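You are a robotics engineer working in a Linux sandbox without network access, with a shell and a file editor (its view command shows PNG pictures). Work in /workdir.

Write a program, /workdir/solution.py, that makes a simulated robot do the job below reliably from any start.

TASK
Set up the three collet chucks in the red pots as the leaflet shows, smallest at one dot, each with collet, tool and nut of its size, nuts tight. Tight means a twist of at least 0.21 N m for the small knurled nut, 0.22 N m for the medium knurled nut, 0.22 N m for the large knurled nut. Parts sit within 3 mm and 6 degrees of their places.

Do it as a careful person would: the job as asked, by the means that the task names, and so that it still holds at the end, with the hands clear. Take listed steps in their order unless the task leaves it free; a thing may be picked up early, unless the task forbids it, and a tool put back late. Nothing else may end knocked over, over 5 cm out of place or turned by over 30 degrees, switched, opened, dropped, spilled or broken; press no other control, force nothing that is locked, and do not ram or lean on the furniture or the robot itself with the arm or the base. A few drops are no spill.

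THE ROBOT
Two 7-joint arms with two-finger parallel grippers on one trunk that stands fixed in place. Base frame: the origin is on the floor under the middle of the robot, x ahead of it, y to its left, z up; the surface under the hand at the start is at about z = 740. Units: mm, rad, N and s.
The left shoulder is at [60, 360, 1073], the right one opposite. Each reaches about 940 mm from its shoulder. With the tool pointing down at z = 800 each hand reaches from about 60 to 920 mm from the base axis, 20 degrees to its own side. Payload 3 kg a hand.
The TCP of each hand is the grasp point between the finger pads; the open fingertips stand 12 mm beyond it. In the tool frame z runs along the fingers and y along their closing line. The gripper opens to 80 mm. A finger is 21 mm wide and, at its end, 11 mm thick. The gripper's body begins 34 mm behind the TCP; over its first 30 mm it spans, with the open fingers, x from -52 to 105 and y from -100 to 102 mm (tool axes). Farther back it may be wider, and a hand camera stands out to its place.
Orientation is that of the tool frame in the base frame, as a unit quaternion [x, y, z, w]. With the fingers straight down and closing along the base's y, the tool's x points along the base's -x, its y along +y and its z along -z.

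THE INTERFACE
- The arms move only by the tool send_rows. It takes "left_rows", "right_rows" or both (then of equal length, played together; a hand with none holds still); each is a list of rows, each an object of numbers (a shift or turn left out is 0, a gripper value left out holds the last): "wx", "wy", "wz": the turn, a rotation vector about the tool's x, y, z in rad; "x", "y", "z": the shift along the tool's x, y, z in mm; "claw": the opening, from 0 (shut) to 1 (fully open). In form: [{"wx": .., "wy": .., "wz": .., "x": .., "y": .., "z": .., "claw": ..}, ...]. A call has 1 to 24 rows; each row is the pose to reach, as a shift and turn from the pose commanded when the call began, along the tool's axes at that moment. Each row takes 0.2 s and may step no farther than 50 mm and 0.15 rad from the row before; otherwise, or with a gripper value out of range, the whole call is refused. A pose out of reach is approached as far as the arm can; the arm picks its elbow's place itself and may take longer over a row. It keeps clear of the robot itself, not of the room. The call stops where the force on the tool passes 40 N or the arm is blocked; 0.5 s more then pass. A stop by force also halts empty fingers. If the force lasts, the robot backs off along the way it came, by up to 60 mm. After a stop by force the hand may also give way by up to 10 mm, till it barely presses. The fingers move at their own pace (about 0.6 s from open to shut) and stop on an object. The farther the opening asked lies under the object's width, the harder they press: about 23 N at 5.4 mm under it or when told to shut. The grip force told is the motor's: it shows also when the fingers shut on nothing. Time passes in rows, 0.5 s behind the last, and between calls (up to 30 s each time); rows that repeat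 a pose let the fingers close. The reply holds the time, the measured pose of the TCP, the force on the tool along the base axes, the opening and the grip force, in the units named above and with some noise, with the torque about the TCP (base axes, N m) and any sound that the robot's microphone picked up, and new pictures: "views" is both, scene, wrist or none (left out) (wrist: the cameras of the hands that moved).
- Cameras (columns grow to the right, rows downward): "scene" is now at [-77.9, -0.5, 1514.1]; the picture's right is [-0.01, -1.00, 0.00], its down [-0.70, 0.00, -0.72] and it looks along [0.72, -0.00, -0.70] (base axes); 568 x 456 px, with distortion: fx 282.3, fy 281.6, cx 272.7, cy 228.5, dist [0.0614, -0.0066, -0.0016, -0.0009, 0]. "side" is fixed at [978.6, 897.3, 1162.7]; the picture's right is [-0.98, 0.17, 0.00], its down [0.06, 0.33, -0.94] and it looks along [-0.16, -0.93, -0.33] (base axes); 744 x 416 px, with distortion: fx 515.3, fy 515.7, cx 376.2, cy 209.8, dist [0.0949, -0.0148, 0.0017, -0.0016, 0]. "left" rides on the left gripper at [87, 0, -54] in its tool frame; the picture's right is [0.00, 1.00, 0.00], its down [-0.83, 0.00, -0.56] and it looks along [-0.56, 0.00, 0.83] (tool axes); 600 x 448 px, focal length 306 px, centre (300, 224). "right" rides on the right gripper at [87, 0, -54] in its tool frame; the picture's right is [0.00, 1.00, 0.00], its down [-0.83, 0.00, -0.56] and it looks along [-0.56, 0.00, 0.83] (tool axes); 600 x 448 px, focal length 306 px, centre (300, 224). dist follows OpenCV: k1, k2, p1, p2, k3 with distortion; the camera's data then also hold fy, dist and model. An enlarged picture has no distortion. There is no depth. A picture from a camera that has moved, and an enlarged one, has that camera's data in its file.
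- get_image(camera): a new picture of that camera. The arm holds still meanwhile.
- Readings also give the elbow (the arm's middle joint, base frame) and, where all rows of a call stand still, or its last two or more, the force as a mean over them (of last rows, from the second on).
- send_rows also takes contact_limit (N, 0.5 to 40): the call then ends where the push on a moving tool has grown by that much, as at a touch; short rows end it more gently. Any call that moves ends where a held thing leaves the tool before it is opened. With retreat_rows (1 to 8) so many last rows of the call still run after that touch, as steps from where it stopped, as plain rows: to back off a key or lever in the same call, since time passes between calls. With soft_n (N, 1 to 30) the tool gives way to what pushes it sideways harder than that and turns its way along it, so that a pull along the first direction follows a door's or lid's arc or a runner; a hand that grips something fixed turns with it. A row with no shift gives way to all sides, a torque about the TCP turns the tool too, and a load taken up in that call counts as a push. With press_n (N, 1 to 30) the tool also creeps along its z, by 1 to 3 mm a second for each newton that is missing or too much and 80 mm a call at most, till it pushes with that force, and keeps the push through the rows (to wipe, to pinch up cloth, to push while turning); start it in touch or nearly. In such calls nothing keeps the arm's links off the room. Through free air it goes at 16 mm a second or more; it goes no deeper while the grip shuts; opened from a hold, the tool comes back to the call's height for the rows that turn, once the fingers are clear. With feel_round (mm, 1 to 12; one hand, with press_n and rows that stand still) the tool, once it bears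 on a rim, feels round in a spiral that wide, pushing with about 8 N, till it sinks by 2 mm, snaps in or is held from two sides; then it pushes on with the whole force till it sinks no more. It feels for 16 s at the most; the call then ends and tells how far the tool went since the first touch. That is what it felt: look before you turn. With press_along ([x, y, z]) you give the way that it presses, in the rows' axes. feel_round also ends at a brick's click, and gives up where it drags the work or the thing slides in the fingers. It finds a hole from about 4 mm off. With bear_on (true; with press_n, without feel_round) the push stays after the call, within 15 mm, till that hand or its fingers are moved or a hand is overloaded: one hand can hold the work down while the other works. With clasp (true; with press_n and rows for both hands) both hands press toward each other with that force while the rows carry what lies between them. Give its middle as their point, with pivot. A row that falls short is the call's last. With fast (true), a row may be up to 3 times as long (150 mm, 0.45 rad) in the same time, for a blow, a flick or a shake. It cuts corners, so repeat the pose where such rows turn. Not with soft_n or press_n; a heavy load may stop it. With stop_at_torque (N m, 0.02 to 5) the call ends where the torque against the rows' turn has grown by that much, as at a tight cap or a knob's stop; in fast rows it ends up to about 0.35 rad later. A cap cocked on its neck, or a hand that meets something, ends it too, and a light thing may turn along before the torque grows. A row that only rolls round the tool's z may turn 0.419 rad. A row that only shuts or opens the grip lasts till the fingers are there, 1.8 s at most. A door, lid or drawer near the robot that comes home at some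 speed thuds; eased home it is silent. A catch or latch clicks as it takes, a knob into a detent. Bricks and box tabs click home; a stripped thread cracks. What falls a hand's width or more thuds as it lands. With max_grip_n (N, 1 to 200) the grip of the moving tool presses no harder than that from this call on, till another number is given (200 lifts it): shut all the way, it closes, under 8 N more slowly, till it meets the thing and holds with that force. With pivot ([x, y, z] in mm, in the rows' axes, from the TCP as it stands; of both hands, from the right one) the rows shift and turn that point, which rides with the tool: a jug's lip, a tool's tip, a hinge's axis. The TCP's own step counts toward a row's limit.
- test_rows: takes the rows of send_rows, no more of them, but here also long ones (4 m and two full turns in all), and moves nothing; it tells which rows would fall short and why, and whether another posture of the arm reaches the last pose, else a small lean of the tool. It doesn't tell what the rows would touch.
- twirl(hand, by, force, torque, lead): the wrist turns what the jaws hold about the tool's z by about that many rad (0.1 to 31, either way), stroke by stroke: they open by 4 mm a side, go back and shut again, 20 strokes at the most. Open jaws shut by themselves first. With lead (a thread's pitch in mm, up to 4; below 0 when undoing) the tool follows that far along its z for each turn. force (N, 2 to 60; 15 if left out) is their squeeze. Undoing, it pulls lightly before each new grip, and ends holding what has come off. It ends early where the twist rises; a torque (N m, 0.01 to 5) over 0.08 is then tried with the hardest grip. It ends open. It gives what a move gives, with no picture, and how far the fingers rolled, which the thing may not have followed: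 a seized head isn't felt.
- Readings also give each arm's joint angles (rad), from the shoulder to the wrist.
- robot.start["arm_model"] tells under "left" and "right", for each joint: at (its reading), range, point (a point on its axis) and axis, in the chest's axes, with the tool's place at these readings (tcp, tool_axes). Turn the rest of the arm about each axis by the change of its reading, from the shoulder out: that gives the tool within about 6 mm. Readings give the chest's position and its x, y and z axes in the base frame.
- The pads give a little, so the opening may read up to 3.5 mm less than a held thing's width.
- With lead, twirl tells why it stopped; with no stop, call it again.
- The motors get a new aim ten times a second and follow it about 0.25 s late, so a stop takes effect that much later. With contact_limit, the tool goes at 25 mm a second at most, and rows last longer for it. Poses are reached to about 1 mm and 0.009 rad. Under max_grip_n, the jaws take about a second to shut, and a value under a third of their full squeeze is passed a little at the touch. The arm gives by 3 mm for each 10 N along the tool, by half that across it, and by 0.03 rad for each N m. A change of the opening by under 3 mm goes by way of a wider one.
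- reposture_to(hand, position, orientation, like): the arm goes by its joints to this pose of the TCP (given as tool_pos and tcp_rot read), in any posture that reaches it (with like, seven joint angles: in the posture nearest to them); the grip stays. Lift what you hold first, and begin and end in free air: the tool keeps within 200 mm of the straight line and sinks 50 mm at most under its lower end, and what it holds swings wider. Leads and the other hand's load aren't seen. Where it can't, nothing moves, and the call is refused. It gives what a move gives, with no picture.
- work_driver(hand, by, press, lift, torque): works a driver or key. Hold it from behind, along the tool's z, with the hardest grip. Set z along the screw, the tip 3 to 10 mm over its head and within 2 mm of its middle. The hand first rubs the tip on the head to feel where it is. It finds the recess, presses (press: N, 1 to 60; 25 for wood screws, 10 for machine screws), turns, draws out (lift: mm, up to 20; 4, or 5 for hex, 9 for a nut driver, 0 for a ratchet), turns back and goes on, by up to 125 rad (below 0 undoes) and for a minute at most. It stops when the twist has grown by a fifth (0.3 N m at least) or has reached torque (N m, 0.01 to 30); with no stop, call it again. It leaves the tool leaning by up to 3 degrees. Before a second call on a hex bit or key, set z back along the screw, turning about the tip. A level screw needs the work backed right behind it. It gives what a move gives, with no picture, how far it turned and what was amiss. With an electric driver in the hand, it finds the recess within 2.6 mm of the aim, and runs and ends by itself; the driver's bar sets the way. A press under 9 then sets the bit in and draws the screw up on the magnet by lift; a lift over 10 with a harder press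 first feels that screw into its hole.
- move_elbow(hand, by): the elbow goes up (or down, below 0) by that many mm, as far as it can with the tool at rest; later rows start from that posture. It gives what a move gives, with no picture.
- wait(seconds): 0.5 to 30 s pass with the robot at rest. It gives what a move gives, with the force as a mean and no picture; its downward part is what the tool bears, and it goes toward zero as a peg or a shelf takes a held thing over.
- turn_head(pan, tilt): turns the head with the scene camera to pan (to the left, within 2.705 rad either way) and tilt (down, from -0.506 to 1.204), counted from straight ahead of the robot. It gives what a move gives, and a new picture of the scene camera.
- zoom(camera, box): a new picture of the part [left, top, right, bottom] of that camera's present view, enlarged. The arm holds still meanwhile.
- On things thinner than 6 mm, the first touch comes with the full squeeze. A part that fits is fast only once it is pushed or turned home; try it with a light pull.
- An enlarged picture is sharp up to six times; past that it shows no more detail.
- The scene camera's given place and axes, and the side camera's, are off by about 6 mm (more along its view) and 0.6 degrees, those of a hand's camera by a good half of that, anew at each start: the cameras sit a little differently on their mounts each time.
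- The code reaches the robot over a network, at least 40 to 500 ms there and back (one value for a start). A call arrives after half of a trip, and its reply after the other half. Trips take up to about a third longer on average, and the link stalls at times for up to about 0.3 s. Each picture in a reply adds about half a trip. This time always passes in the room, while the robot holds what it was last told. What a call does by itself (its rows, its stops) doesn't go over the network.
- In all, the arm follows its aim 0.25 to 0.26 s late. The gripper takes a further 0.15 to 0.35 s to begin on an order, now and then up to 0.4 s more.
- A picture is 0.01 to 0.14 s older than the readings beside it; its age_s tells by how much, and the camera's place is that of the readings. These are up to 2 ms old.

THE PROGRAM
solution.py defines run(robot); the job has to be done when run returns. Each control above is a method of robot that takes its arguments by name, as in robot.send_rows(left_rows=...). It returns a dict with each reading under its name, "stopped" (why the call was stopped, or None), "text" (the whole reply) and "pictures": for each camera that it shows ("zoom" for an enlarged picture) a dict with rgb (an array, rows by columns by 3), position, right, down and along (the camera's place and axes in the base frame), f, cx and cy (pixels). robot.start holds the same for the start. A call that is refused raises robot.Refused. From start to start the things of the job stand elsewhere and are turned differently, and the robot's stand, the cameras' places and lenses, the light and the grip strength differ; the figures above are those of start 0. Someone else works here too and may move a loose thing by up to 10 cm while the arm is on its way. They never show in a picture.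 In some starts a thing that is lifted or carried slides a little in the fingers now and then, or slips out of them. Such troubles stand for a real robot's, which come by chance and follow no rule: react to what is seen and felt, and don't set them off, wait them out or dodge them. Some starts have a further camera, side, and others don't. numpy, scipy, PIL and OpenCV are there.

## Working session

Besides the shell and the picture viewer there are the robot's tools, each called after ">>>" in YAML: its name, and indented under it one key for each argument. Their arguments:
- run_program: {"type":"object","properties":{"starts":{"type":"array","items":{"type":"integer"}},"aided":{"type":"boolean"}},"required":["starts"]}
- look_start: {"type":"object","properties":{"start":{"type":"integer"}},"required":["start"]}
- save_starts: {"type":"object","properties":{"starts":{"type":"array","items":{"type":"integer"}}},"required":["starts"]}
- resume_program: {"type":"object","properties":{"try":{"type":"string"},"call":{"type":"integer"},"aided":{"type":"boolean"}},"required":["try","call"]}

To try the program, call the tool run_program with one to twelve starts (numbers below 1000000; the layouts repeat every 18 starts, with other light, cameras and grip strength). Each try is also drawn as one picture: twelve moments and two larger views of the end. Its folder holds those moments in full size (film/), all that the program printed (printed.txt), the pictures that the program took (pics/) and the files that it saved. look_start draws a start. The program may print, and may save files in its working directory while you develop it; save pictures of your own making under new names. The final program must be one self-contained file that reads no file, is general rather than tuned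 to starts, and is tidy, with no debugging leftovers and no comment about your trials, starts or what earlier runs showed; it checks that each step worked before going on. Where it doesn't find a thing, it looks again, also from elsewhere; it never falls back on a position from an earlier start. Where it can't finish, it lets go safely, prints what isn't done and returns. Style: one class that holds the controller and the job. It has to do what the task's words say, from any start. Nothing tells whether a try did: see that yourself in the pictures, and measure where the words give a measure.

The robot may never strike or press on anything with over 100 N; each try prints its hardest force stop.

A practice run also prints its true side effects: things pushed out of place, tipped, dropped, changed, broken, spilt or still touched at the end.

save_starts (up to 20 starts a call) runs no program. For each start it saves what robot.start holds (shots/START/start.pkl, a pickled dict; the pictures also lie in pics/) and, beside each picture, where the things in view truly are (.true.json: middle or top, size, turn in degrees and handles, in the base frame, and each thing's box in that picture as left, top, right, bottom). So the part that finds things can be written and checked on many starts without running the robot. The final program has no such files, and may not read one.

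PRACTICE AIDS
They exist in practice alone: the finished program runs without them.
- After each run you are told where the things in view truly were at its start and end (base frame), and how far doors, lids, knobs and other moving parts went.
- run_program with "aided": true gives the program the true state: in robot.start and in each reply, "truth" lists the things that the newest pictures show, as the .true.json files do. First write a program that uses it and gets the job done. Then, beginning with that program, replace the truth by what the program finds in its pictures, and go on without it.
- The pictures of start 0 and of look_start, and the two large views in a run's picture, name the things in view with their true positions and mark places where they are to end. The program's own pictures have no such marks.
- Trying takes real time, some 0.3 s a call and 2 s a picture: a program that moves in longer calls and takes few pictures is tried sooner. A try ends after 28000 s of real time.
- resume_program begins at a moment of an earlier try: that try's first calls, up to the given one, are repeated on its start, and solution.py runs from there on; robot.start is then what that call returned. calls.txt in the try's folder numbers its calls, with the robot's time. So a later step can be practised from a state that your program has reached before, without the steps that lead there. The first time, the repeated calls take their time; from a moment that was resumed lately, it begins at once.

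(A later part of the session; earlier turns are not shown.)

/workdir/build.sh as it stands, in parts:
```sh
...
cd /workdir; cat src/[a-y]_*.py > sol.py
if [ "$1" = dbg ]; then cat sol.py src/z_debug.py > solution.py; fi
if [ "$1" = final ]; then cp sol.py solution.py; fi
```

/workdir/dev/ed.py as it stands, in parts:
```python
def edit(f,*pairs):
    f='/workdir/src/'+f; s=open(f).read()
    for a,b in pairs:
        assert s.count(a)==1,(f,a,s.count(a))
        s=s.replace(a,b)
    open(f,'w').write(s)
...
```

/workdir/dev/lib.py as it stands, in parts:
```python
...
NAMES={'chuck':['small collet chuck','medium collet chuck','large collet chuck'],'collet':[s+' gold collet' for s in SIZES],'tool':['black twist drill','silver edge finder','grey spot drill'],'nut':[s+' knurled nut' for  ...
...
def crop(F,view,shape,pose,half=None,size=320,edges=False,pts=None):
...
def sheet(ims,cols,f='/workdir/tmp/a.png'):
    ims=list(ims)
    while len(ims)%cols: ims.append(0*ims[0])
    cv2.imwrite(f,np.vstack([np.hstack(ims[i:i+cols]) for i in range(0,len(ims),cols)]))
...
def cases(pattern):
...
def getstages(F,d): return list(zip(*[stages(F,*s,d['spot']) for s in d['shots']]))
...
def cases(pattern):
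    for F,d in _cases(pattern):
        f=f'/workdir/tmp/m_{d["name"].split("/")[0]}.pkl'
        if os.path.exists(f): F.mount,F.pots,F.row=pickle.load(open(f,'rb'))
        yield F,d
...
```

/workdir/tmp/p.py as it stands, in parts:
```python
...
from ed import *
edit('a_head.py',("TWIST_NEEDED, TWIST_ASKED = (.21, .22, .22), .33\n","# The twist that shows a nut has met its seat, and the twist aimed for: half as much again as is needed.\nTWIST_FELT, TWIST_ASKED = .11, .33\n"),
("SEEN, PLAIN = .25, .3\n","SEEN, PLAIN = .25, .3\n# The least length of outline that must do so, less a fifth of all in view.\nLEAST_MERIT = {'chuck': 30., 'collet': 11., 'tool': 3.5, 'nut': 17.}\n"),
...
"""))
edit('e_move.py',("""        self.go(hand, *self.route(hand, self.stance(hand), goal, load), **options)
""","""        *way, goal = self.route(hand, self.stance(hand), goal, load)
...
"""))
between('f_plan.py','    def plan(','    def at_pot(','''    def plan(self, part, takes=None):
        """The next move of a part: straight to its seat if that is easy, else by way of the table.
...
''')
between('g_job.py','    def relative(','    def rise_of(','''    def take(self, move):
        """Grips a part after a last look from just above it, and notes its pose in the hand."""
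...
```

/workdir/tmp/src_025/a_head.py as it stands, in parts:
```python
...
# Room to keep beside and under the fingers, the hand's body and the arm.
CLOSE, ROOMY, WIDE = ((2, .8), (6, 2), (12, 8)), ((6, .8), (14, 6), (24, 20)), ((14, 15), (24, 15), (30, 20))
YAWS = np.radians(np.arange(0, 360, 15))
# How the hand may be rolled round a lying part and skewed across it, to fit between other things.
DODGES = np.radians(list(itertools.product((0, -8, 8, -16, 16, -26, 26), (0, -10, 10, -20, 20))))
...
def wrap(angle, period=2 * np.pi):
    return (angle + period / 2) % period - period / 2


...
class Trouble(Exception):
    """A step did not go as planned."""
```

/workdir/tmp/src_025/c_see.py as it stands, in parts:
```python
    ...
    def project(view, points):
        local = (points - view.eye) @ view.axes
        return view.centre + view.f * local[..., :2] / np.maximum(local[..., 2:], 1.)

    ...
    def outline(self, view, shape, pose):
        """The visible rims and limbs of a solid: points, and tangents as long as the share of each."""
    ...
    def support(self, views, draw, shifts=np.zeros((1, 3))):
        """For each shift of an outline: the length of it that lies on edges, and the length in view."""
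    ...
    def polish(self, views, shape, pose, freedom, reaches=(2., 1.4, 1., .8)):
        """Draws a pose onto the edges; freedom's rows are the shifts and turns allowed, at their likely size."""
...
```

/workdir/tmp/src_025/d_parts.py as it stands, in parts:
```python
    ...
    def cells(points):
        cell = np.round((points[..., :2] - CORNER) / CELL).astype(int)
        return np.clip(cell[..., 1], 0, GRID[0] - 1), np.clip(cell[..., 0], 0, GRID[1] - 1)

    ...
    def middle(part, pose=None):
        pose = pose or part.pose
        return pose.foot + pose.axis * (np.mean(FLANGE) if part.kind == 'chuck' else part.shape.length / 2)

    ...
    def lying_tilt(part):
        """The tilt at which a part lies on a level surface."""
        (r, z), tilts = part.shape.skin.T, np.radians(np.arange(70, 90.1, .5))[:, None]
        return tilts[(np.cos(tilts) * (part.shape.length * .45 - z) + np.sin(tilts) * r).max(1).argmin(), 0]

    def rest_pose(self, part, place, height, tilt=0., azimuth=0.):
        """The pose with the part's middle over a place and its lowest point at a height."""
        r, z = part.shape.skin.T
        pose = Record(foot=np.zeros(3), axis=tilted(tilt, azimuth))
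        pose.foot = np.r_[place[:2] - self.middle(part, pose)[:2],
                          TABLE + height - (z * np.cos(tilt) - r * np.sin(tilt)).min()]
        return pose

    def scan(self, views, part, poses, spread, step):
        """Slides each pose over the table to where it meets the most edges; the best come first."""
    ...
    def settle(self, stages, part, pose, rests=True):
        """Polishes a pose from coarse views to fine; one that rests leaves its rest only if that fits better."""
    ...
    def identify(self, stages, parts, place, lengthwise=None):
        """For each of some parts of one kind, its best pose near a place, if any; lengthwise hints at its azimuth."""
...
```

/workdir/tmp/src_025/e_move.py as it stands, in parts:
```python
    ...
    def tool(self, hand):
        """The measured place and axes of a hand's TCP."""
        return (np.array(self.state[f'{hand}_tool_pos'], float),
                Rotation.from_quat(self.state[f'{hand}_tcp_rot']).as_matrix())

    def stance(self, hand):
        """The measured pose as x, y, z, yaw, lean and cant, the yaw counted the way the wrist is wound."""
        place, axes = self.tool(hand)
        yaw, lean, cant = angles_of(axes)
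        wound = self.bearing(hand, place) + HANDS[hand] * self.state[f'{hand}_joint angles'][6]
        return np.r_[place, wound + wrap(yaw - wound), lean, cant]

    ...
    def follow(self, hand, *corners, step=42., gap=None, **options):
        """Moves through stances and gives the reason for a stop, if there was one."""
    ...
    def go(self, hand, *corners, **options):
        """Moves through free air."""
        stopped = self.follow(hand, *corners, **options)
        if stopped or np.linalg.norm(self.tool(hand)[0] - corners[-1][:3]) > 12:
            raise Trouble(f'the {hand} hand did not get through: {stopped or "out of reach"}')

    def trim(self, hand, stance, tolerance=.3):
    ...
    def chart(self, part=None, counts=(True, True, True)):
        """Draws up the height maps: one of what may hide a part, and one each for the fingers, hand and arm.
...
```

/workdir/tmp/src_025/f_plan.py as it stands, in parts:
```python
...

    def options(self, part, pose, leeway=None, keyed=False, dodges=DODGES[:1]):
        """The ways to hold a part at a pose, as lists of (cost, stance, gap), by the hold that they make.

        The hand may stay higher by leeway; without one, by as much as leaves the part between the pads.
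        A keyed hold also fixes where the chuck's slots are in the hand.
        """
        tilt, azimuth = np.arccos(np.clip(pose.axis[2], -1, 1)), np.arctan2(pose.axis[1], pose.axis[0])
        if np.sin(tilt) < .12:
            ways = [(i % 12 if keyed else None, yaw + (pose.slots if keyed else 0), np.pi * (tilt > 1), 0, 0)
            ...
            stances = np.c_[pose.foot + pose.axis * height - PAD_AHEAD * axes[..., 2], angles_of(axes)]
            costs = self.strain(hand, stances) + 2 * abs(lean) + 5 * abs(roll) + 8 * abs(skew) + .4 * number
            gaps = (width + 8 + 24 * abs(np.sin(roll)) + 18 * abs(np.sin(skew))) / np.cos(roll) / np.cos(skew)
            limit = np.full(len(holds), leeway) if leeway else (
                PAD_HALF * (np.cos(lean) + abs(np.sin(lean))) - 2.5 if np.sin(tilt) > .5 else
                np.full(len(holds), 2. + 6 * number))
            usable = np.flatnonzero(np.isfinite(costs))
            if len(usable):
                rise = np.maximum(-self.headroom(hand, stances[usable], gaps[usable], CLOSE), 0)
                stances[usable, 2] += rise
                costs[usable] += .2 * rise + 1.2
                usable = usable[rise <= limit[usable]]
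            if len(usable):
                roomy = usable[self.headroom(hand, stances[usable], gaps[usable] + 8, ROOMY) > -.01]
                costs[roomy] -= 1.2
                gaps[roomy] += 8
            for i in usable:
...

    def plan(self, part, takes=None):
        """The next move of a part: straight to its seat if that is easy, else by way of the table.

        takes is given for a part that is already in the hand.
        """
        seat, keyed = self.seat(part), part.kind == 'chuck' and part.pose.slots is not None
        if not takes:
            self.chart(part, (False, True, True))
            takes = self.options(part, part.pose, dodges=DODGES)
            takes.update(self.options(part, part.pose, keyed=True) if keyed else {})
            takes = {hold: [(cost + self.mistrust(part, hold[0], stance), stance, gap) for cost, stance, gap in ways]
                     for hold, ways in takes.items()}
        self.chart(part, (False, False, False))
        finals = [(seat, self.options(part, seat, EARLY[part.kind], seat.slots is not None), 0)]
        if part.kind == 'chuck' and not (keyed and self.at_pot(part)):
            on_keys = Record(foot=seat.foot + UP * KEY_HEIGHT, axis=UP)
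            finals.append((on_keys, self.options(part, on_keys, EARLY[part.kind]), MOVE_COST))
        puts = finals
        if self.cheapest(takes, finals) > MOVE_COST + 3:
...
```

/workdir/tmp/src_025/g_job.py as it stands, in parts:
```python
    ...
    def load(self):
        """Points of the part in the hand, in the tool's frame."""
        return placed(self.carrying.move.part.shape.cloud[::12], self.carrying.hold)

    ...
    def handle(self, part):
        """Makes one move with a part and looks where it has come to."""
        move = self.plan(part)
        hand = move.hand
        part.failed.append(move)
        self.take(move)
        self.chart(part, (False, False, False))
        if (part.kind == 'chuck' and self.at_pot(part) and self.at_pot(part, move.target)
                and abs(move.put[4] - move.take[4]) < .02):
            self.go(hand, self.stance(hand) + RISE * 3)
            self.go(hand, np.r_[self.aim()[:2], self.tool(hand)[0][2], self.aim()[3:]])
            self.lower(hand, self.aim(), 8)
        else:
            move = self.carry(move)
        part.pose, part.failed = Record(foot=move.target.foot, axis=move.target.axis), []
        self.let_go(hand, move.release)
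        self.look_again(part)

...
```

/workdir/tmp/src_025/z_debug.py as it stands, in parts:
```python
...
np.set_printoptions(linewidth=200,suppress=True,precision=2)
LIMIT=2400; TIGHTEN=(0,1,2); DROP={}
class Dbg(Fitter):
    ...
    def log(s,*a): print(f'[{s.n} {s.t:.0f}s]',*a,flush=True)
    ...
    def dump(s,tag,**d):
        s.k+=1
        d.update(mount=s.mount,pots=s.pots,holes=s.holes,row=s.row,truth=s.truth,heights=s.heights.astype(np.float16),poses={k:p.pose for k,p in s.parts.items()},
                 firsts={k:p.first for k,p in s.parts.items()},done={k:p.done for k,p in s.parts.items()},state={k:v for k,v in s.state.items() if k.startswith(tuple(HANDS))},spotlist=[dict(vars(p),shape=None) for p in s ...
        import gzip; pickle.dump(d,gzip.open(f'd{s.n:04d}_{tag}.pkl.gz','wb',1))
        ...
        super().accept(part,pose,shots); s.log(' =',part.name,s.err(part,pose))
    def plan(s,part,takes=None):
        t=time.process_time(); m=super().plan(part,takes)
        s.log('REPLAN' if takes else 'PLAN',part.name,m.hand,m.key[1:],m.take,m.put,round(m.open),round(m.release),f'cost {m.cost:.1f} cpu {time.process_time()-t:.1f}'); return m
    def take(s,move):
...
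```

View /workdir/tmp/a.png

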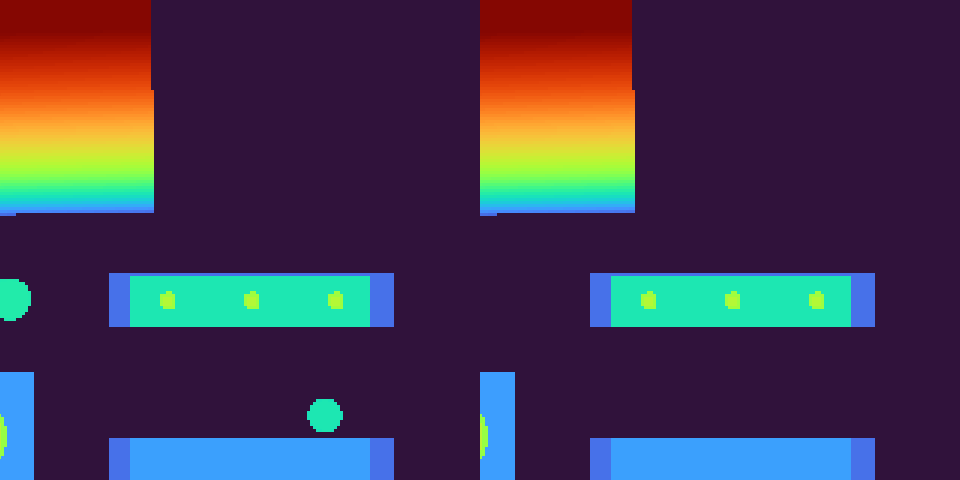

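```bash
cd /workdir/dev && export OMP_NUM_THREADS=1 OPENBLAS_NUM_THREADS=1 && cat > w3.py <<'E'
from lib import *
# usage: w3.py RUN N : redo one inspection
run,n=sys.argv[1],sys.argv[2]
ims=[]
for F,d in cases(run):
    if not any(f'd{int(k):04d}' in d['name'] for k in sys.argv[2:]): continue
    parts=[F.parts[k] for k in d['keys']]; F.chart(parts[0] if len(parts)==1 else None); st=getstages(F,d)
    fits=F.identify(st,parts,d['spot'][:2],d['lengthwise']); print(d['name'],d['spot'],d['lengthwise'])
    for p,q in zip(parts,fits):
        t=d['truth'][NAMES[p.kind][p.size]]
        print('  ',p.name,t['centre'],t['tilt'],t['yaw'],q and (q.foot+q.axis*p.shape.length/2,q.axis,round(q.match,2),round(q.merit,1)))
    p,q=max(zip(parts,fits),key=lambda x:x[1].merit if x[1] else -99)
    for v in st[-1]:
        im=v.rgb[...,::-1].copy(); k=480/im.shape[1]; im=cv2.resize((255*(im/255.)**.7).astype(np.uint8),(480,360))
        if q:
            for u in F.project(v,F.outline(v,p.shape,q)[0])*k: cv2.circle(im,(int(u[0]*8),int(u[1]*8)),7,(0,255,0),-1,cv2.LINE_AA,3)
        ims.append(im)
sheet(ims,2 if len(ims)<5 else 4)
E
timeout 200 python w3.py 025_start12 564 619
```

```text
025_start12/d0564 [682.07 -48.88 775.  ] 2.3368783866953216
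   medium tool [679.0, -44.0, 745.0] 90 -135.0 (array([678.78, -31.2 , 750.28]), array([-0.7 ,  0.71, -0.01]), np.float64(0.29), np.float64(15.3))
   large tool [660.0, -180.0, 781.0] 0 -10.0 (array([687.75, -38.79, 750.24]), array([-0.7 ,  0.71, -0.  ]), np.float64(0.28), np.float64(12.6))
025_start12/d0619 [678.78 -31.2  750.29] None
   medium tool [679.0, -45.0, 745.0] 90 -135.0 (array([678.7 , -44.43, 744.9 ]), array([ 0.7 , -0.71,  0.  ]), np.float64(0.51), np.float64(52.4))
```

View /workdir/tmp/a.png

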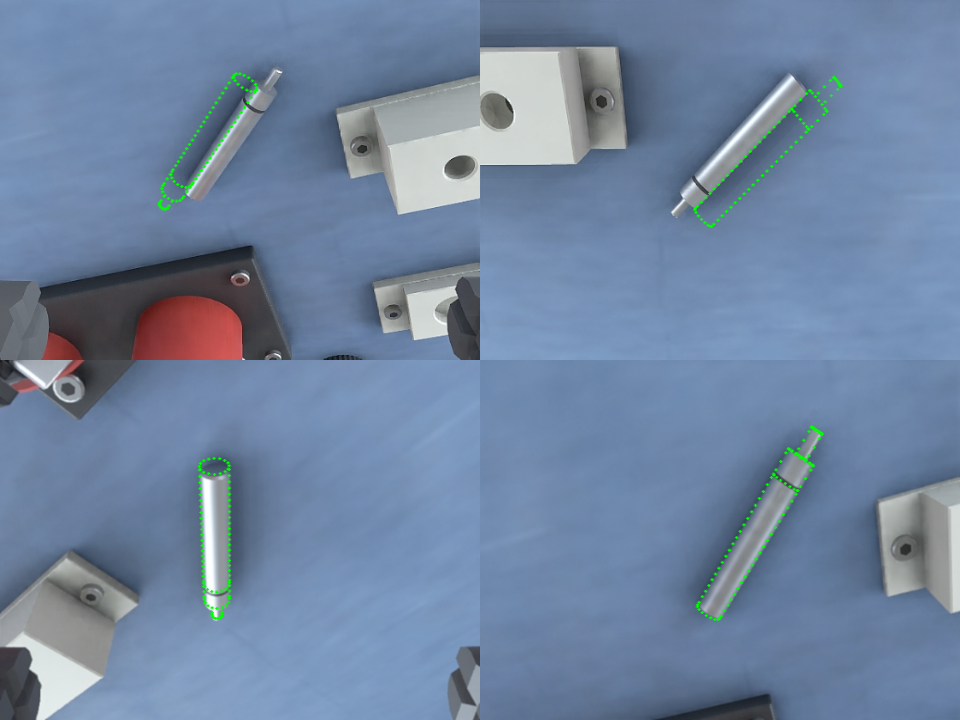

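```bash
cd /workdir/dev && export OMP_NUM_THREADS=1 OPENBLAS_NUM_THREADS=1 && cat > w4.py <<'E'
from lib import *
for F,d in cases('025_start12'):
    if 'd0564' not in d['name']: continue
    parts=[F.parts[k] for k in d['keys']]; F.chart(None); st=getstages(F,d); place=d['spot'][:2]
    print(F.heights[F.cells(place)],F.holes)
    part=parts[len(parts)//2]; az=np.radians(np.arange(0,360,4)); az=az[abs(wrap(az-d['lengthwise'],np.pi))<.25]
    poses=[F.rest_pose(part,place,0,F.lying_tilt(part)-r,a) for r in (0,.25) for a in az]
    for p in F.scan(st[0],part,poses,18,1.8)[:8]: print(F.middle(part,p),p.axis,p.merit)
    for part in parts:
        p=F.rest_pose(part,np.array([678.7,-44.4]),0,np.pi/2,-np.pi/4)
        for s in st: print(part.name,F.support(s,lambda v:F.outline(v,part.shape,p)))
        q=F.settle(st,part,p); print(F.middle(part,q),q.axis,q.match,q.merit)
E
timeout 200 python w4.py
```

```text
0.0 {'chuck': array([[474.76, 349.56],
       [559.76, 349.56],
       [644.76, 349.56]]), 'collet': array([[ 549.76, -236.44],
       [ 549.76, -180.44],
       [ 549.76, -124.44]]), 'tool': array([[ 659.76, -236.44],
       [ 659.76, -180.44],
       [ 659.76, -124.44]])}
[683.87 -34.48 745.9 ] [ 0.67 -0.74  0.  ] 43.95343988758846
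[680.27 -30.88 745.9 ] [-0.72  0.69  0.  ] 42.978918908852265
[685.67 -38.08 754.62] [ 0.65 -0.72  0.25] 42.24173472055065
[683.87 -34.48 745.9 ] [ 0.72 -0.69  0.  ] 41.702514766581594
[682.07 -32.68 745.9 ] [-0.67  0.74  0.  ] 41.62158211152379
[678.47 -43.48 754.62] [ 0.74 -0.62  0.25] 31.331575169285202
[682.07 -34.48 754.62] [-0.7   0.67  0.25] 30.55598535566176
[680.27 -45.28 754.62] [ 0.7  -0.67  0.25] 30.264338397653255
medium tool (array([120.79]), array([352.43]))
medium tool (array([111.51]), array([352.43]))
medium tool (array([111.31]), array([352.43]))
[678.99 -44.47 744.9 ] [ 0.7  -0.71  0.  ] 0.3132839433992838 19.969634027634264
large tool (array([61.87]), array([312.2]))
large tool (array([23.54]), array([312.2]))
large tool (array([10.5]), array([312.2]))
[678.52 -45.24 745.45] [ 0.72 -0.68 -0.17] 0.27778868836070647 12.73325791188224
```

```bash
cd /workdir/dev && export OMP_NUM_THREADS=1 OPENBLAS_NUM_THREADS=1 && cat > w4.py <<'E'
from lib import *
ims=[]
for F,d in cases('025_start12'):
    if 'd0564' not in d['name']: continue
    parts=[F.parts[k] for k in d['keys']]; F.chart(None); st=getstages(F,d); part=parts[0]
    p=F.rest_pose(part,np.array([678.7,-44.4]),0,np.pi/2,-np.pi/4)
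    for s in st: p=F.polish(s,part.shape,p,np.diag([4,4,4,.1,.1,.1])[[0,1,5]],(1.6,1.)); print(p.match,F.middle(part,p))
    print(F.support(st[-1],lambda v:F.outline(v,part.shape,p),p.axis*70*np.array([[-.6],[.6]])))
    for k in range(2):
        v=st[-1][k]
        ims+=[crop(F,v,part.shape,p,pts=False),crop(F,st[0][k],part.shape,p,edges=True,pts=False),crop(F,v,part.shape,p,edges=True)]
        rgb=cv2.GaussianBlur(v.rgb.astype(np.float32),(0,0),1); q=np.log((rgb[...,2]+3)/(rgb[...,0]+3)); print(np.percentile(q,[5,25,50,75,95]))
        w=Record(**vars(v)); w.rgb=np.dstack([(q*300).clip(0,255).astype(np.uint8)]*3); ims.append(crop(F,w,part.shape,p,pts=False))
sheet(ims,4)
E
timeout 200 python w4.py
```

```text
0.35163702185795664 [678.99 -44.39 744.9 ]
0.3253463686461012 [679.06 -44.5  744.9 ]
0.3132839433992838 [678.99 -44.47 744.9 ]
(array([22.51, 14.31]), array([337.8 , 314.12]))
[-0.12  0.18  0.59  0.61  0.63]
[0.01 0.57 0.59 0.61 0.62]
```

View /workdir/tmp/a.png

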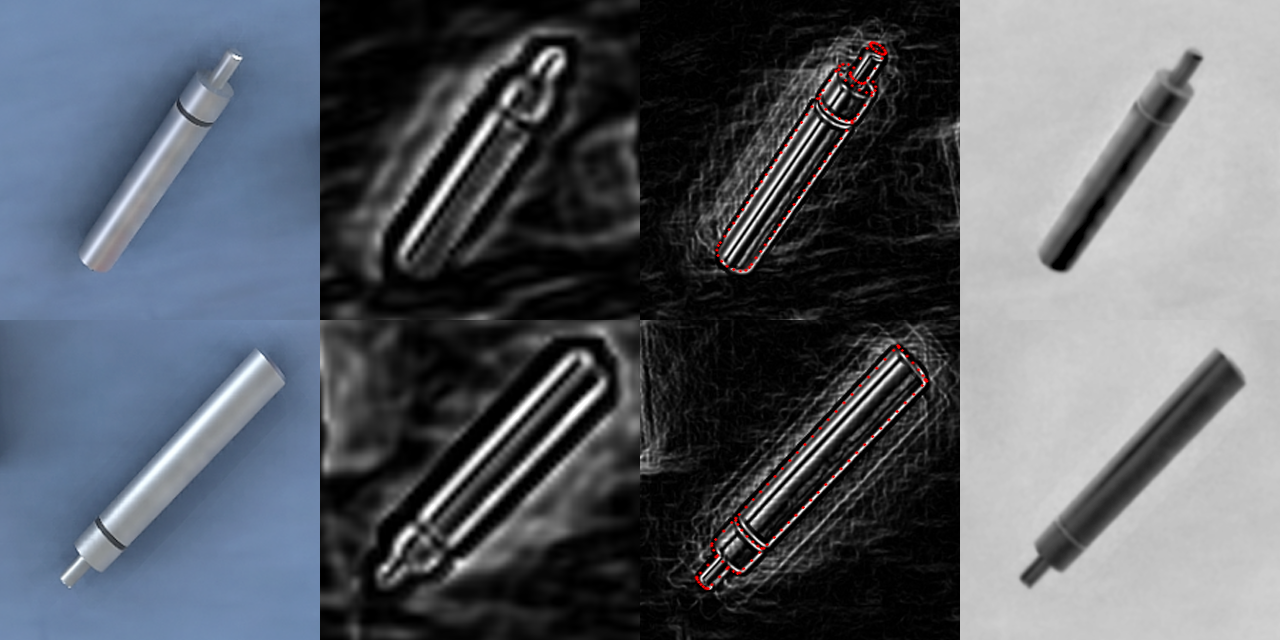

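```bash
cd /workdir/dev && python - <<'E'
from ed import *
edit('e_move.py',("""        stopped = self.follow(hand, *corners, **options)
        if stopped or np.linalg.norm(self.tool(hand)[0] - corners[-1][:3]) > 12:
            raise Trouble(f'the {hand} hand did not get through: {stopped or "out of reach"}')
""","""        for way in (corners, corners[-1:]):
            stopped = self.follow(hand, *way, **options)
            error = self.stance(hand) - corners[-1]
            if stopped or np.linalg.norm(error[:3]) > 25:
                break
            if np.linalg.norm(error[:3]) < 8 and np.linalg.norm(wrap(error[3:])) < .08:
                return
        raise Trouble(f'the {hand} hand did not get through: {stopped or "out of reach"}')
"""))
edit('a_head.py',("""CLOSE, ROOMY, WIDE = ((2, .8), (6, 2), (12, 8)), ((6, .8), (14, 6), (24, 20)), ((14, 15), (24, 15), (30, 20))
""","""TIGHT, CLOSE = ((2, .8), (2, 1), (4, 2)), ((2, .8), (6, 2), (12, 8))
ROOMY, WIDE = ((6, .8), (14, 6), (24, 20)), ((14, 15), (24, 15), (30, 20))
"""))
edit('f_plan.py',("keyed=False, dodges=DODGES[:1]):","keyed=False, dodges=DODGES[:1], margins=CLOSE):"),
("gaps[usable], CLOSE), 0)","gaps[usable], margins), 0)"),
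("    def plan(self, part, takes=None):","    def plan(self, part, takes=None, margins=CLOSE):"),
("""            takes = self.options(part, part.pose, dodges=DODGES)
            takes.update(self.options(part, part.pose, keyed=True) if keyed else {})
""","""            takes = self.options(part, part.pose, dodges=DODGES, margins=margins)
            takes.update(self.options(part, part.pose, keyed=True, margins=margins) if keyed else {})
"""))
edit('g_job.py',("""        move = self.plan(part)
        hand = move.hand
""","""        try:
            move = self.plan(part)
        except Trouble:
            if not part.tries:
                raise
            move = self.plan(part, margins=TIGHT)
        hand = move.hand
"""))
edit('z_debug.py',("def plan(s,part,takes=None):","def plan(s,part,takes=None,**o):"),("m=super().plan(part,takes)","m=super().plan(part,takes,**o)"),("'REPLAN' if takes else 'PLAN'","'REPLAN' if takes else 'TIGHTPLAN' if o else 'PLAN'"),
("LIMIT=2400; TIGHTEN=(0,1,2); DROP={}","LIMIT=3200; TIGHTEN=(); DROP={'collet','tool','nut'}"))
E
cat > reg.py <<'E'
# regression of identify over dumps: reg.py TAG PATTERN...  (results in tmp/reg_TAG.pkl)
from lib import *
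out=[]
for pat in sys.argv[2:]:
  for F,d in cases(pat):
    parts=[F.parts[k] for k in d['keys']]; F.chart(parts[0] if len(parts)==1 else None); st=getstages(F,d)
    if os.environ.get('KIND') and parts[0].kind not in os.environ['KIND']: continue
    t0=time.process_time(); fits=F.identify(st,parts,d['spot'][:2],d.get('lengthwise')); row=[]
    for p,q in zip(parts,fits):
        t=d['truth'].get(NAMES[p.kind][p.size])
        if not t: continue
        near=np.linalg.norm(np.array(t['centre'])[:2]-d['spot'][:2])<28
        r=dict(key=(p.kind,p.size),near=near,tt=t['tilt'],centre=t['centre'],fit=bool(q))
        if q: r.update(err=q.foot+q.axis*p.shape.length/2-t['centre'],tilt=np.degrees(np.arccos(q.axis[2].clip(-1,1))),match=q.match,merit=q.merit,axis=q.axis,yaw=t['yaw'])
        row.append(r)
    out.append((d['name'],row,time.process_time()-t0))
pickle.dump(out,open(f'/workdir/tmp/reg_{sys.argv[1]}.pkl','wb'))
E
cat > rep.py <<'E'
from lib import *
for tag in sys.argv[1:]:
    out=pickle.load(open(f'/workdir/tmp/reg_{tag}.pkl','rb')); good={}; print('==',tag,len(out),'cpu',round(sum(o[2] for o in out)))
    for name,row,_ in out:
        best=max([r for r in row if r['fit']],key=lambda r:r['merit'],default=None)
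        ok=lambda r:r['fit'] and np.linalg.norm(r['err'])<2.5 and abs(r['tilt']-r['tt'])<5
        if best and ok(best): good.setdefault((best['key'][0],best['tt']>20 and best['tt']<160),[]).append((best['match'],best['merit'],np.linalg.norm(best['err'])))
        elif best: print(' BAD ',name,best['key'],best['err'].round(1),f"t{best['tilt']:.0f}/{best['tt']} m{best['match']:.2f}/{best['merit']:.0f}",'near' if any(r['near'] for r in row) else 'far')
        elif any(r['near'] for r in row): print(' MISS',name,[(r['key'],r['centre'],r['tt']) for r in row if r['near']])
    for k,v in sorted(good.items()):
        v=np.array(v); print('  ',k,len(v),'match',np.percentile(v[:,0],[0,10,50]),'merit',np.percentile(v[:,1],[0,10,50]).round(),'err',np.percentile(v[:,2],[50,90,100]))
E
cd .. && ./build.sh dbg && cd dev && export OMP_NUM_THREADS=1 OPENBLAS_NUM_THREADS=1 && (nohup python reg.py base '025_*' '019_*' > ../tmp/reg_base.out 2>&1 &) ; sleep 20; cat ../tmp/reg_base.out
```

```text
(no output)
```

>>> run_program:
  starts: [14,15,16,2,7,10]
  aided: true

```text
start 14: the program ran to its end; ended at 3200 s after 2079 calls; force stops 0; side effects: none; picture: runs/026_start14/film.png
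truly, at the start (base frame, mm): small collet chuck middle [627.0, 83.0, 791.0], turned -65.0 degrees; small gold collet middle [581.0, -311.0, 754.0], turned 78.0 degrees; black twist drill middle [660.0, -386.0, 778.0], turned -90.0 degrees; medium collet chuck middle [691.0, 9.0, 791.0], turned 16.0 degrees; medium gold collet middle [484.0, -373.0, 756.0], turned -67.0 degrees; silver edge finder middle [660.0, -274.0, 780.0], turned -50.0 degrees; large collet chuck middle [450.0, 20.0, 791.0], turned -91.0 degrees; large gold collet middle [678.0, -175.0, 757.0], turned 91.0 degrees; grey spot drill middle [660.0, -330.0, 781.0], turned -10.0 degrees; small knurled nut middle [395.0, -473.0, 751.0], turned -17.0 degrees; medium knurled nut middle [391.0, -104.0, 751.0], turned -153.0 degrees; large knurled nut middle [391.0, -317.0, 751.0], turned 49.0 degrees; leaflet middle [883.0, 37.0, 873.0], turned -94.0 degrees
truly, at the end (base frame, mm): small collet chuck middle [570.0, 39.0, 805.0], turned -90.0 degrees; small gold collet middle [570.0, 39.0, 852.0], turned 25.0 degrees; black twist drill middle [580.0, -17.0, 783.0], turned -89.0 degrees; medium collet chuck middle [570.0, -50.0, 805.0], turned 89.0 degrees; medium gold collet middle [571.0, -50.0, 850.0], turned -65.0 degrees; silver edge finder middle [661.0, -118.0, 745.0], turned -40.0 degrees; large collet chuck middle [570.0, -140.0, 805.0], turned -90.0 degrees; large gold collet middle [570.0, -141.0, 849.0], turned 52.0 degrees; grey spot drill middle [443.0, -208.0, 746.0], turned -61.0 degrees; small knurled nut middle [395.0, -473.0, 751.0], turned -17.0 degrees; medium knurled nut middle [391.0, -104.0, 751.0], turned -153.0 degrees; large knurled nut middle [391.0, -317.0, 751.0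], turned 49.0 degrees
 spots tool (577,-17)0 (609,163)0 (802,-42)0 (660,-386)-46 (660,-330)-49 (660,-274)-53 (570,40)0 (570,-50)0 (570,-140)0 | true [[580.0, -17.0, 783.0], [661.0, -118.0, 745.0], [443.0, -208.0, 746.0]]
[2048 3150s] insp tool [577. -17. 784.]  cpu 1.0
[2058 3164s] insp tool [609. 163. 778.]  cpu 0.9
[2070 3184s] insp tool [802. -42. 828.] 0:0.39/26 2:0.39/26 cpu 1.5
TIME
                                                                                                                                                                                                                                                                                                                                                                                                                                                                                                                                                                                                                                                                                                                                                                                                                                                                                                                                                                                                                                                                                                                                                                                                                                                                                                                                                                                                                                                                                                                                                                                                                                                                                                                                                                                                                                                                                                                                                                                                                                                                                       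                                                                                             
END 2079 3200.1 ++++++------

start 15: the program ran to its end; ended at 1205 s after 769 calls; force stops 0; side effects: none; picture: runs/026_start15/film.png
truly, at the start (base frame, mm): small collet chuck middle [674.0, 480.0, 791.0], turned 76.0 degrees; small gold collet middle [649.0, -96.0, 754.0], turned 31.0 degrees; black twist drill middle [710.0, -186.0, 778.0], turned -90.0 degrees; medium collet chuck middle [749.0, 209.0, 791.0], turned 1.0 degrees; medium gold collet middle [636.0, -190.0, 756.0], turned -53.0 degrees; silver edge finder middle [710.0, -74.0, 780.0], turned -50.0 degrees; large collet chuck middle [488.0, 209.0, 791.0], turned 63.0 degrees; large gold collet middle [544.0, -20.0, 757.0], turned -180.0 degrees; grey spot drill middle [710.0, -130.0, 781.0], turned -10.0 degrees; small knurled nut middle [533.0, -266.0, 751.0], turned 174.0 degrees; medium knurled nut middle [448.0, -100.0, 751.0], turned 105.0 degrees; large knurled nut middle [497.0, -172.0, 751.0], turned -50.0 degrees
truly, at the end (base frame, mm): small collet chuck middle [620.0, 240.0, 805.0], turned 89.0 degrees; small gold collet middle [633.0, -37.0, 748.0], turned -123.0 degrees; black twist drill middle [710.0, -186.0, 778.0], turned -90.0 degrees; medium collet chuck middle [620.0, 150.0, 805.0], turned 90.0 degrees; medium gold collet middle [620.0, 149.0, 850.0], turned 18.0 degrees; silver edge finder middle [710.0, -74.0, 780.0], turned -50.0 degrees; large collet chuck middle [620.0, 60.0, 805.0], turned 90.0 degrees; large gold collet middle [620.0, 60.0, 849.0], turned 83.0 degrees; grey spot drill middle [710.0, -130.0, 781.0], turned -10.0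 degrees; small knurled nut middle [533.0, -266.0, 751.0], turned 174.0 degrees; medium knurled nut middle [459.0, -108.0, 751.0], turned 105.0 degrees; large knurled nut middle [497.0, -172.0, 751.0], turned -50.0 degrees
38. 749.] t82 m0.45 E[-0.4 -0.5  0.6] tt82
no way was found to grip the small collet; trying again
[764 1182s]  = small collet [633. -38. 748.] t81 m0.51 E[-0.3 -0.7  0.2] tt82
no way was found to grip the small collet; trying again
Giving up: not every collet could be set up
Not done: small collet, small tool, medium tool, large tool, small nut, medium nut, large nut
                                                                                                                                                                                                                                                                                                                                                                                                                                                                                                                                                                                                                                                                                                                                                                                                                                                                                                                                                                                                                                                                                                                                                                                                                                                                                                                                                                                                                                                                                                                                                                                                                                                                                                                                                                                                                                                                              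                                                                                                                                                                                                                                                                                                      
END 769 1204.5 +++-++------

start 16: the program ran to its end; ended at 1237 s after 913 calls; force stops 1, the hardest at 40 N; side effects: ch collet large on the floor; picture: runs/026_start16/film.png
truly, at the start (base frame, mm): small collet chuck middle [577.0, 442.0, 791.0], turned -27.0 degrees; small gold collet middle [565.0, -241.0, 754.0], turned 29.0 degrees; black twist drill middle [710.0, -286.0, 778.0], turned -90.0 degrees; medium collet chuck middle [723.0, 388.0, 791.0], turned -89.0 degrees; medium gold collet middle [665.0, -297.0, 756.0], turned 123.0 degrees; silver edge finder middle [710.0, -174.0, 780.0], turned -50.0 degrees; large collet chuck middle [445.0, 239.0, 791.0], turned 3.0 degrees; large gold collet middle [542.0, -89.0, 757.0], turned 69.0 degrees; grey spot drill middle [710.0, -230.0, 781.0], turned -10.0 degrees; small knurled nut middle [512.0, -301.0, 751.0], turned -98.0 degrees; medium knurled nut middle [457.0, -130.0, 751.0], turned -17.0 degrees; large knurled nut middle [474.0, -218.0, 751.0], turned -134.0 degrees
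truly, at the end (base frame, mm): small collet chuck middle [621.0, 140.0, 805.0], turned -90.0 degrees; small gold collet middle [620.0, 140.0, 852.0], turned 67.0 degrees; black twist drill middle [710.0, -286.0, 778.0], turned -90.0 degrees; medium collet chuck middle [620.0, 50.0, 805.0], turned -90.0 degrees; medium gold collet middle [619.0, 50.0, 850.0], turned -36.0 degrees; silver edge finder middle [710.0, -174.0, 780.0], turned -50.0 degrees; large collet chuck middle [620.0, -40.0, 805.0], turned 90.0 degrees; large gold collet middle [584.0, -363.0, 17.0], turned 18.0 degrees; grey spot drill middle [710.0, -230.0, 781.0], turned -10.0 degrees; small knurled nut middle [512.0, -301.0, 751.0], turned -98.0 degrees; medium knurled nut middle [457.0, -130.0, 751.0], turned -17.0 degrees; large knurled nut middle [474.0, -218.0, 751.0], turned -134.0 degrees
893.] t0 m0.00 E[ 0.8 -1.   1.1] tt3 | seen [620.  49. 893.] t0 m0.52 E[ 0.9 -1.   1.3] tt3
[897 1212s]  let go [621.4   47.4  871.8    2.36  -0.58  -0.  ]
[910 1228s]  = medium collet [619.  50. 851.] t0 m0.47 E[ 0.4 -0.1  0.6] tt0
Giving up: not every collet could be set up
Not done: large collet, small tool, medium tool, large tool, small nut, medium nut, large nut
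                                                                                                                                                                                                                                                                                                                                                                                                                                                                                                                                                                                                                                                                                                                                                                                                                                                                                                                                                                                                                                                                                                                                                                                                                                                                                                                                                                                                                                                                                                                                                                                                                                                                                                                                                                                                                                                                                                                                                                                                                                                                                                                                                                                    
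END 913 1237.2 +++++-------

start 2: the program ran to its end; ended at 1145 s after 793 calls; force stops 0; side effects: none; picture: runs/026_start2/film.png
truly, at the start (base frame, mm): small collet chuck middle [678.0, 59.0, 791.0], turned -129.0 degrees; small gold collet middle [680.0, -213.0, 754.0], turned -170.0 degrees; black twist drill middle [710.0, -386.0, 778.0], turned -90.0 degrees; medium collet chuck middle [797.0, -6.0, 791.0], turned 160.0 degrees; medium gold collet middle [559.0, -421.0, 756.0], turned -137.0 degrees; silver edge finder middle [710.0, -274.0, 780.0], turned -50.0 degrees; large collet chuck middle [480.0, 98.0, 791.0], turned -58.0 degrees; large gold collet middle [503.0, -123.0, 757.0], turned 98.0 degrees; grey spot drill middle [710.0, -330.0, 781.0], turned -10.0 degrees; small knurled nut middle [444.0, -410.0, 751.0], turned 76.0 degrees; medium knurled nut middle [508.0, -192.0, 751.0], turned -56.0 degrees; large knurled nut middle [467.0, -327.0, 751.0], turned -162.0 degrees
truly, at the end (base frame, mm): small collet chuck middle [620.0, 40.0, 805.0], turned -90.0 degrees; small gold collet middle [675.0, -69.0, 754.0], turned -99.0 degrees; black twist drill middle [710.0, -386.0, 778.0], turned -90.0 degrees; medium collet chuck middle [620.0, -50.0, 805.0], turned 90.0 degrees; medium gold collet middle [620.0, -50.0, 850.0], turned -139.0 degrees; silver edge finder middle [710.0, -274.0, 780.0], turned -50.0 degrees; large collet chuck middle [620.0, -140.0, 805.0], turned -90.0 degrees; large gold collet middle [620.0, -140.0, 849.0], turned 84.0 degrees; grey spot drill middle [710.0, -330.0, 781.0], turned -10.0 degrees; small knurled nut middle [444.0, -410.0, 751.0], turned 76.0 degrees;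 medium knurled nut middle [508.0, -192.0, 751.0], turned -56.0 degrees; large knurled nut middle [467.0, -327.0, 751.0], turned -162.0 degrees
754.] t180 m0.59 E[-0.1 -0.1 -0.2] tt180
no way was found to grip the small collet; trying again
[789 1124s]  = small collet [675. -69. 754.] t180 m0.62 E[ 0.2 -0.3 -0.2] tt180
no way was found to grip the small collet; trying again
Giving up: not every collet could be set up
Not done: small collet, small tool, medium tool, large tool, small nut, medium nut, large nut
                                                                                                                                                                                                                                                                                                                                                                                                                                                                                                                                                                                                                                                                                                                                                                                                                                                                                                                                                                                                                                                                                                                                                                                                                                                                                                                                                                                                                                                                                                                                                                                                                                                                                                                                                                                                                                                                                                                                                             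                                                                                                                                                                                                                       
END 793 1145.3 +++-++------

start 7: the program ran to its end; ended at 2156 s after 1421 calls; force stops 0; side effects: none; picture: runs/026_start7/film.png
truly, at the start (base frame, mm): small collet chuck middle [727.0, 75.0, 791.0], turned 81.0 degrees; small gold collet middle [660.0, -206.0, 754.0], turned 129.0 degrees; black twist drill middle [710.0, -336.0, 778.0], turned -90.0 degrees; medium collet chuck middle [748.0, 148.0, 791.0], turned -158.0 degrees; medium gold collet middle [678.0, -427.0, 756.0], turned -88.0 degrees; silver edge finder middle [710.0, -224.0, 780.0], turned -50.0 degrees; large collet chuck middle [488.0, 109.0, 762.0], turned -108.0 degrees; large gold collet middle [600.0, -224.0, 762.0], turned -90.0 degrees; grey spot drill middle [710.0, -280.0, 781.0], turned -10.0 degrees; small knurled nut middle [525.0, -235.0, 751.0], turned 174.0 degrees; medium knurled nut middle [498.0, -152.0, 751.0], turned 123.0 degrees; large knurled nut middle [519.0, -325.0, 751.0], turned 87.0 degrees
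truly, at the end (base frame, mm): small collet chuck middle [620.0, 90.0, 805.0], turned 90.0 degrees; small gold collet middle [620.0, 90.0, 852.0], turned -68.0 degrees; black twist drill middle [636.0, 37.0, 783.0], turned -91.0 degrees; medium collet chuck middle [620.0, 0.0, 805.0], turned 90.0 degrees; medium gold collet middle [619.0, 0.0, 850.0], turned -134.0 degrees; silver edge finder middle [619.0, 0.0, 869.0], turned -153.0 degrees; large collet chuck middle [620.0, -90.0, 805.0], turned -90.0 degrees; large gold collet middle [620.0, -90.0, 849.0], turned 158.0 degrees; grey spot drill middle [620.0, -90.0, 868.0], turned 59.0 degrees; small knurled nut middle [525.0, -235.0, 751.0], turned 174.0 degrees; medium knurled nut middle [498.0, -152.0, 751.0], turned 123.0 degrees; large knurled nut middle [519.0, -325.0, 751.0], turned 87.0 degrees
t hand would fall short: row 3, 4 (row 3: the arm is stretched; short by 9.0 mm and 0.681 rad; an
no place to look from; looking at the next place
[1418 2142s]  = small tool [636.  37. 784.] t0 m0.39 E[0.  0.4 1.4] tt0
no way was found to grip the small tool; trying again
Giving up: not every tool could be set up
Not done: small tool, small nut, medium nut, large nut
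                                                                                                                                                                                                                                                                                                                                                                                                                                                                                                                                                                                                                                                                                                                                                                                                                                                                                                                                                                                                                                                                                                                                                                                                                                                                                                                                                                                                                                                                                                                                                                                                                                                                                                                                                                                                                                                                                                                                                                                                                                                                                                                                                                                    
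END 1421 2156.1 ++++++-++---

start 10: the program ran to its end; ended at 2451 s after 1807 calls; force stops 0; side effects: none; picture: runs/026_start10/film.png
truly, at the start (base frame, mm): small collet chuck middle [665.0, 245.0, 791.0], turned -51.0 degrees; small gold collet middle [600.0, -180.0, 759.0], turned -90.0 degrees; black twist drill middle [710.0, -236.0, 778.0], turned -90.0 degrees; medium collet chuck middle [722.0, 106.0, 791.0], turned 53.0 degrees; medium gold collet middle [569.0, -241.0, 756.0], turned -18.0 degrees; silver edge finder middle [710.0, -124.0, 780.0], turned -50.0 degrees; large collet chuck middle [519.0, 242.0, 791.0], turned -124.0 degrees; large gold collet middle [535.0, -74.0, 757.0], turned 174.0 degrees; grey spot drill middle [710.0, -180.0, 781.0], turned -10.0 degrees; small knurled nut middle [507.0, -245.0, 751.0], turned 172.0 degrees; medium knurled nut middle [448.0, 24.0, 751.0], turned 92.0 degrees; large knurled nut middle [453.0, -133.0, 751.0], turned -5.0 degrees
truly, at the end (base frame, mm): small collet chuck middle [620.0, 190.0, 805.0], turned -90.0 degrees; small gold collet middle [620.0, 190.0, 852.0], turned -48.0 degrees; black twist drill middle [654.0, 24.0, 783.0], turned -117.0 degrees; medium collet chuck middle [620.0, 100.0, 805.0], turned 90.0 degrees; medium gold collet middle [619.0, 100.0, 850.0], turned -19.0 degrees; silver edge finder middle [778.0, 190.0, 745.0], turned 110.0 degrees; large collet chuck middle [620.0, 10.0, 805.0], turned -90.0 degrees; large gold collet middle [619.0, 10.0, 849.0], turned -173.0 degrees; grey spot drill middle [619.0, 10.0, 868.0], turned 0.0 degrees; small knurled nut middle [507.0, -245.0, 751.0], turned 172.0 degrees; medium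 knurled nut middle [448.0, 24.0, 751.0], turned 92.0 degrees; large knurled nut middle [453.0, -133.0, 751.0], turned -5.0 degrees
n
[1792 2417s]  = small tool [654.  24. 784.] t0 m0.39 E[ 0.1 -0.4  1.4] tt0
no way was found to grip the small tool; trying again
[1804 2437s]  = small tool [654.  25. 784.] t0 m0.50 E[-0.4  0.6  1.4] tt0
no way was found to grip the small tool; trying again
Giving up: not every tool could be set up
Not done: small tool, medium tool, small nut, medium nut, large nut
                                                                                                                                                                                                                                                                                                                                                                                                                                                                                                                                                                                                                                                                                                                                                                                                                                                                                                                                                                                                                                                                                                                                                                                                                                                                                                                                                                                                                                                                                                                                                                                                                                                                                                                                                                                                                                                                                                                                                                          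                                                                                                                                                                                                          
END 1807 2450.6 ++++++--+---
```

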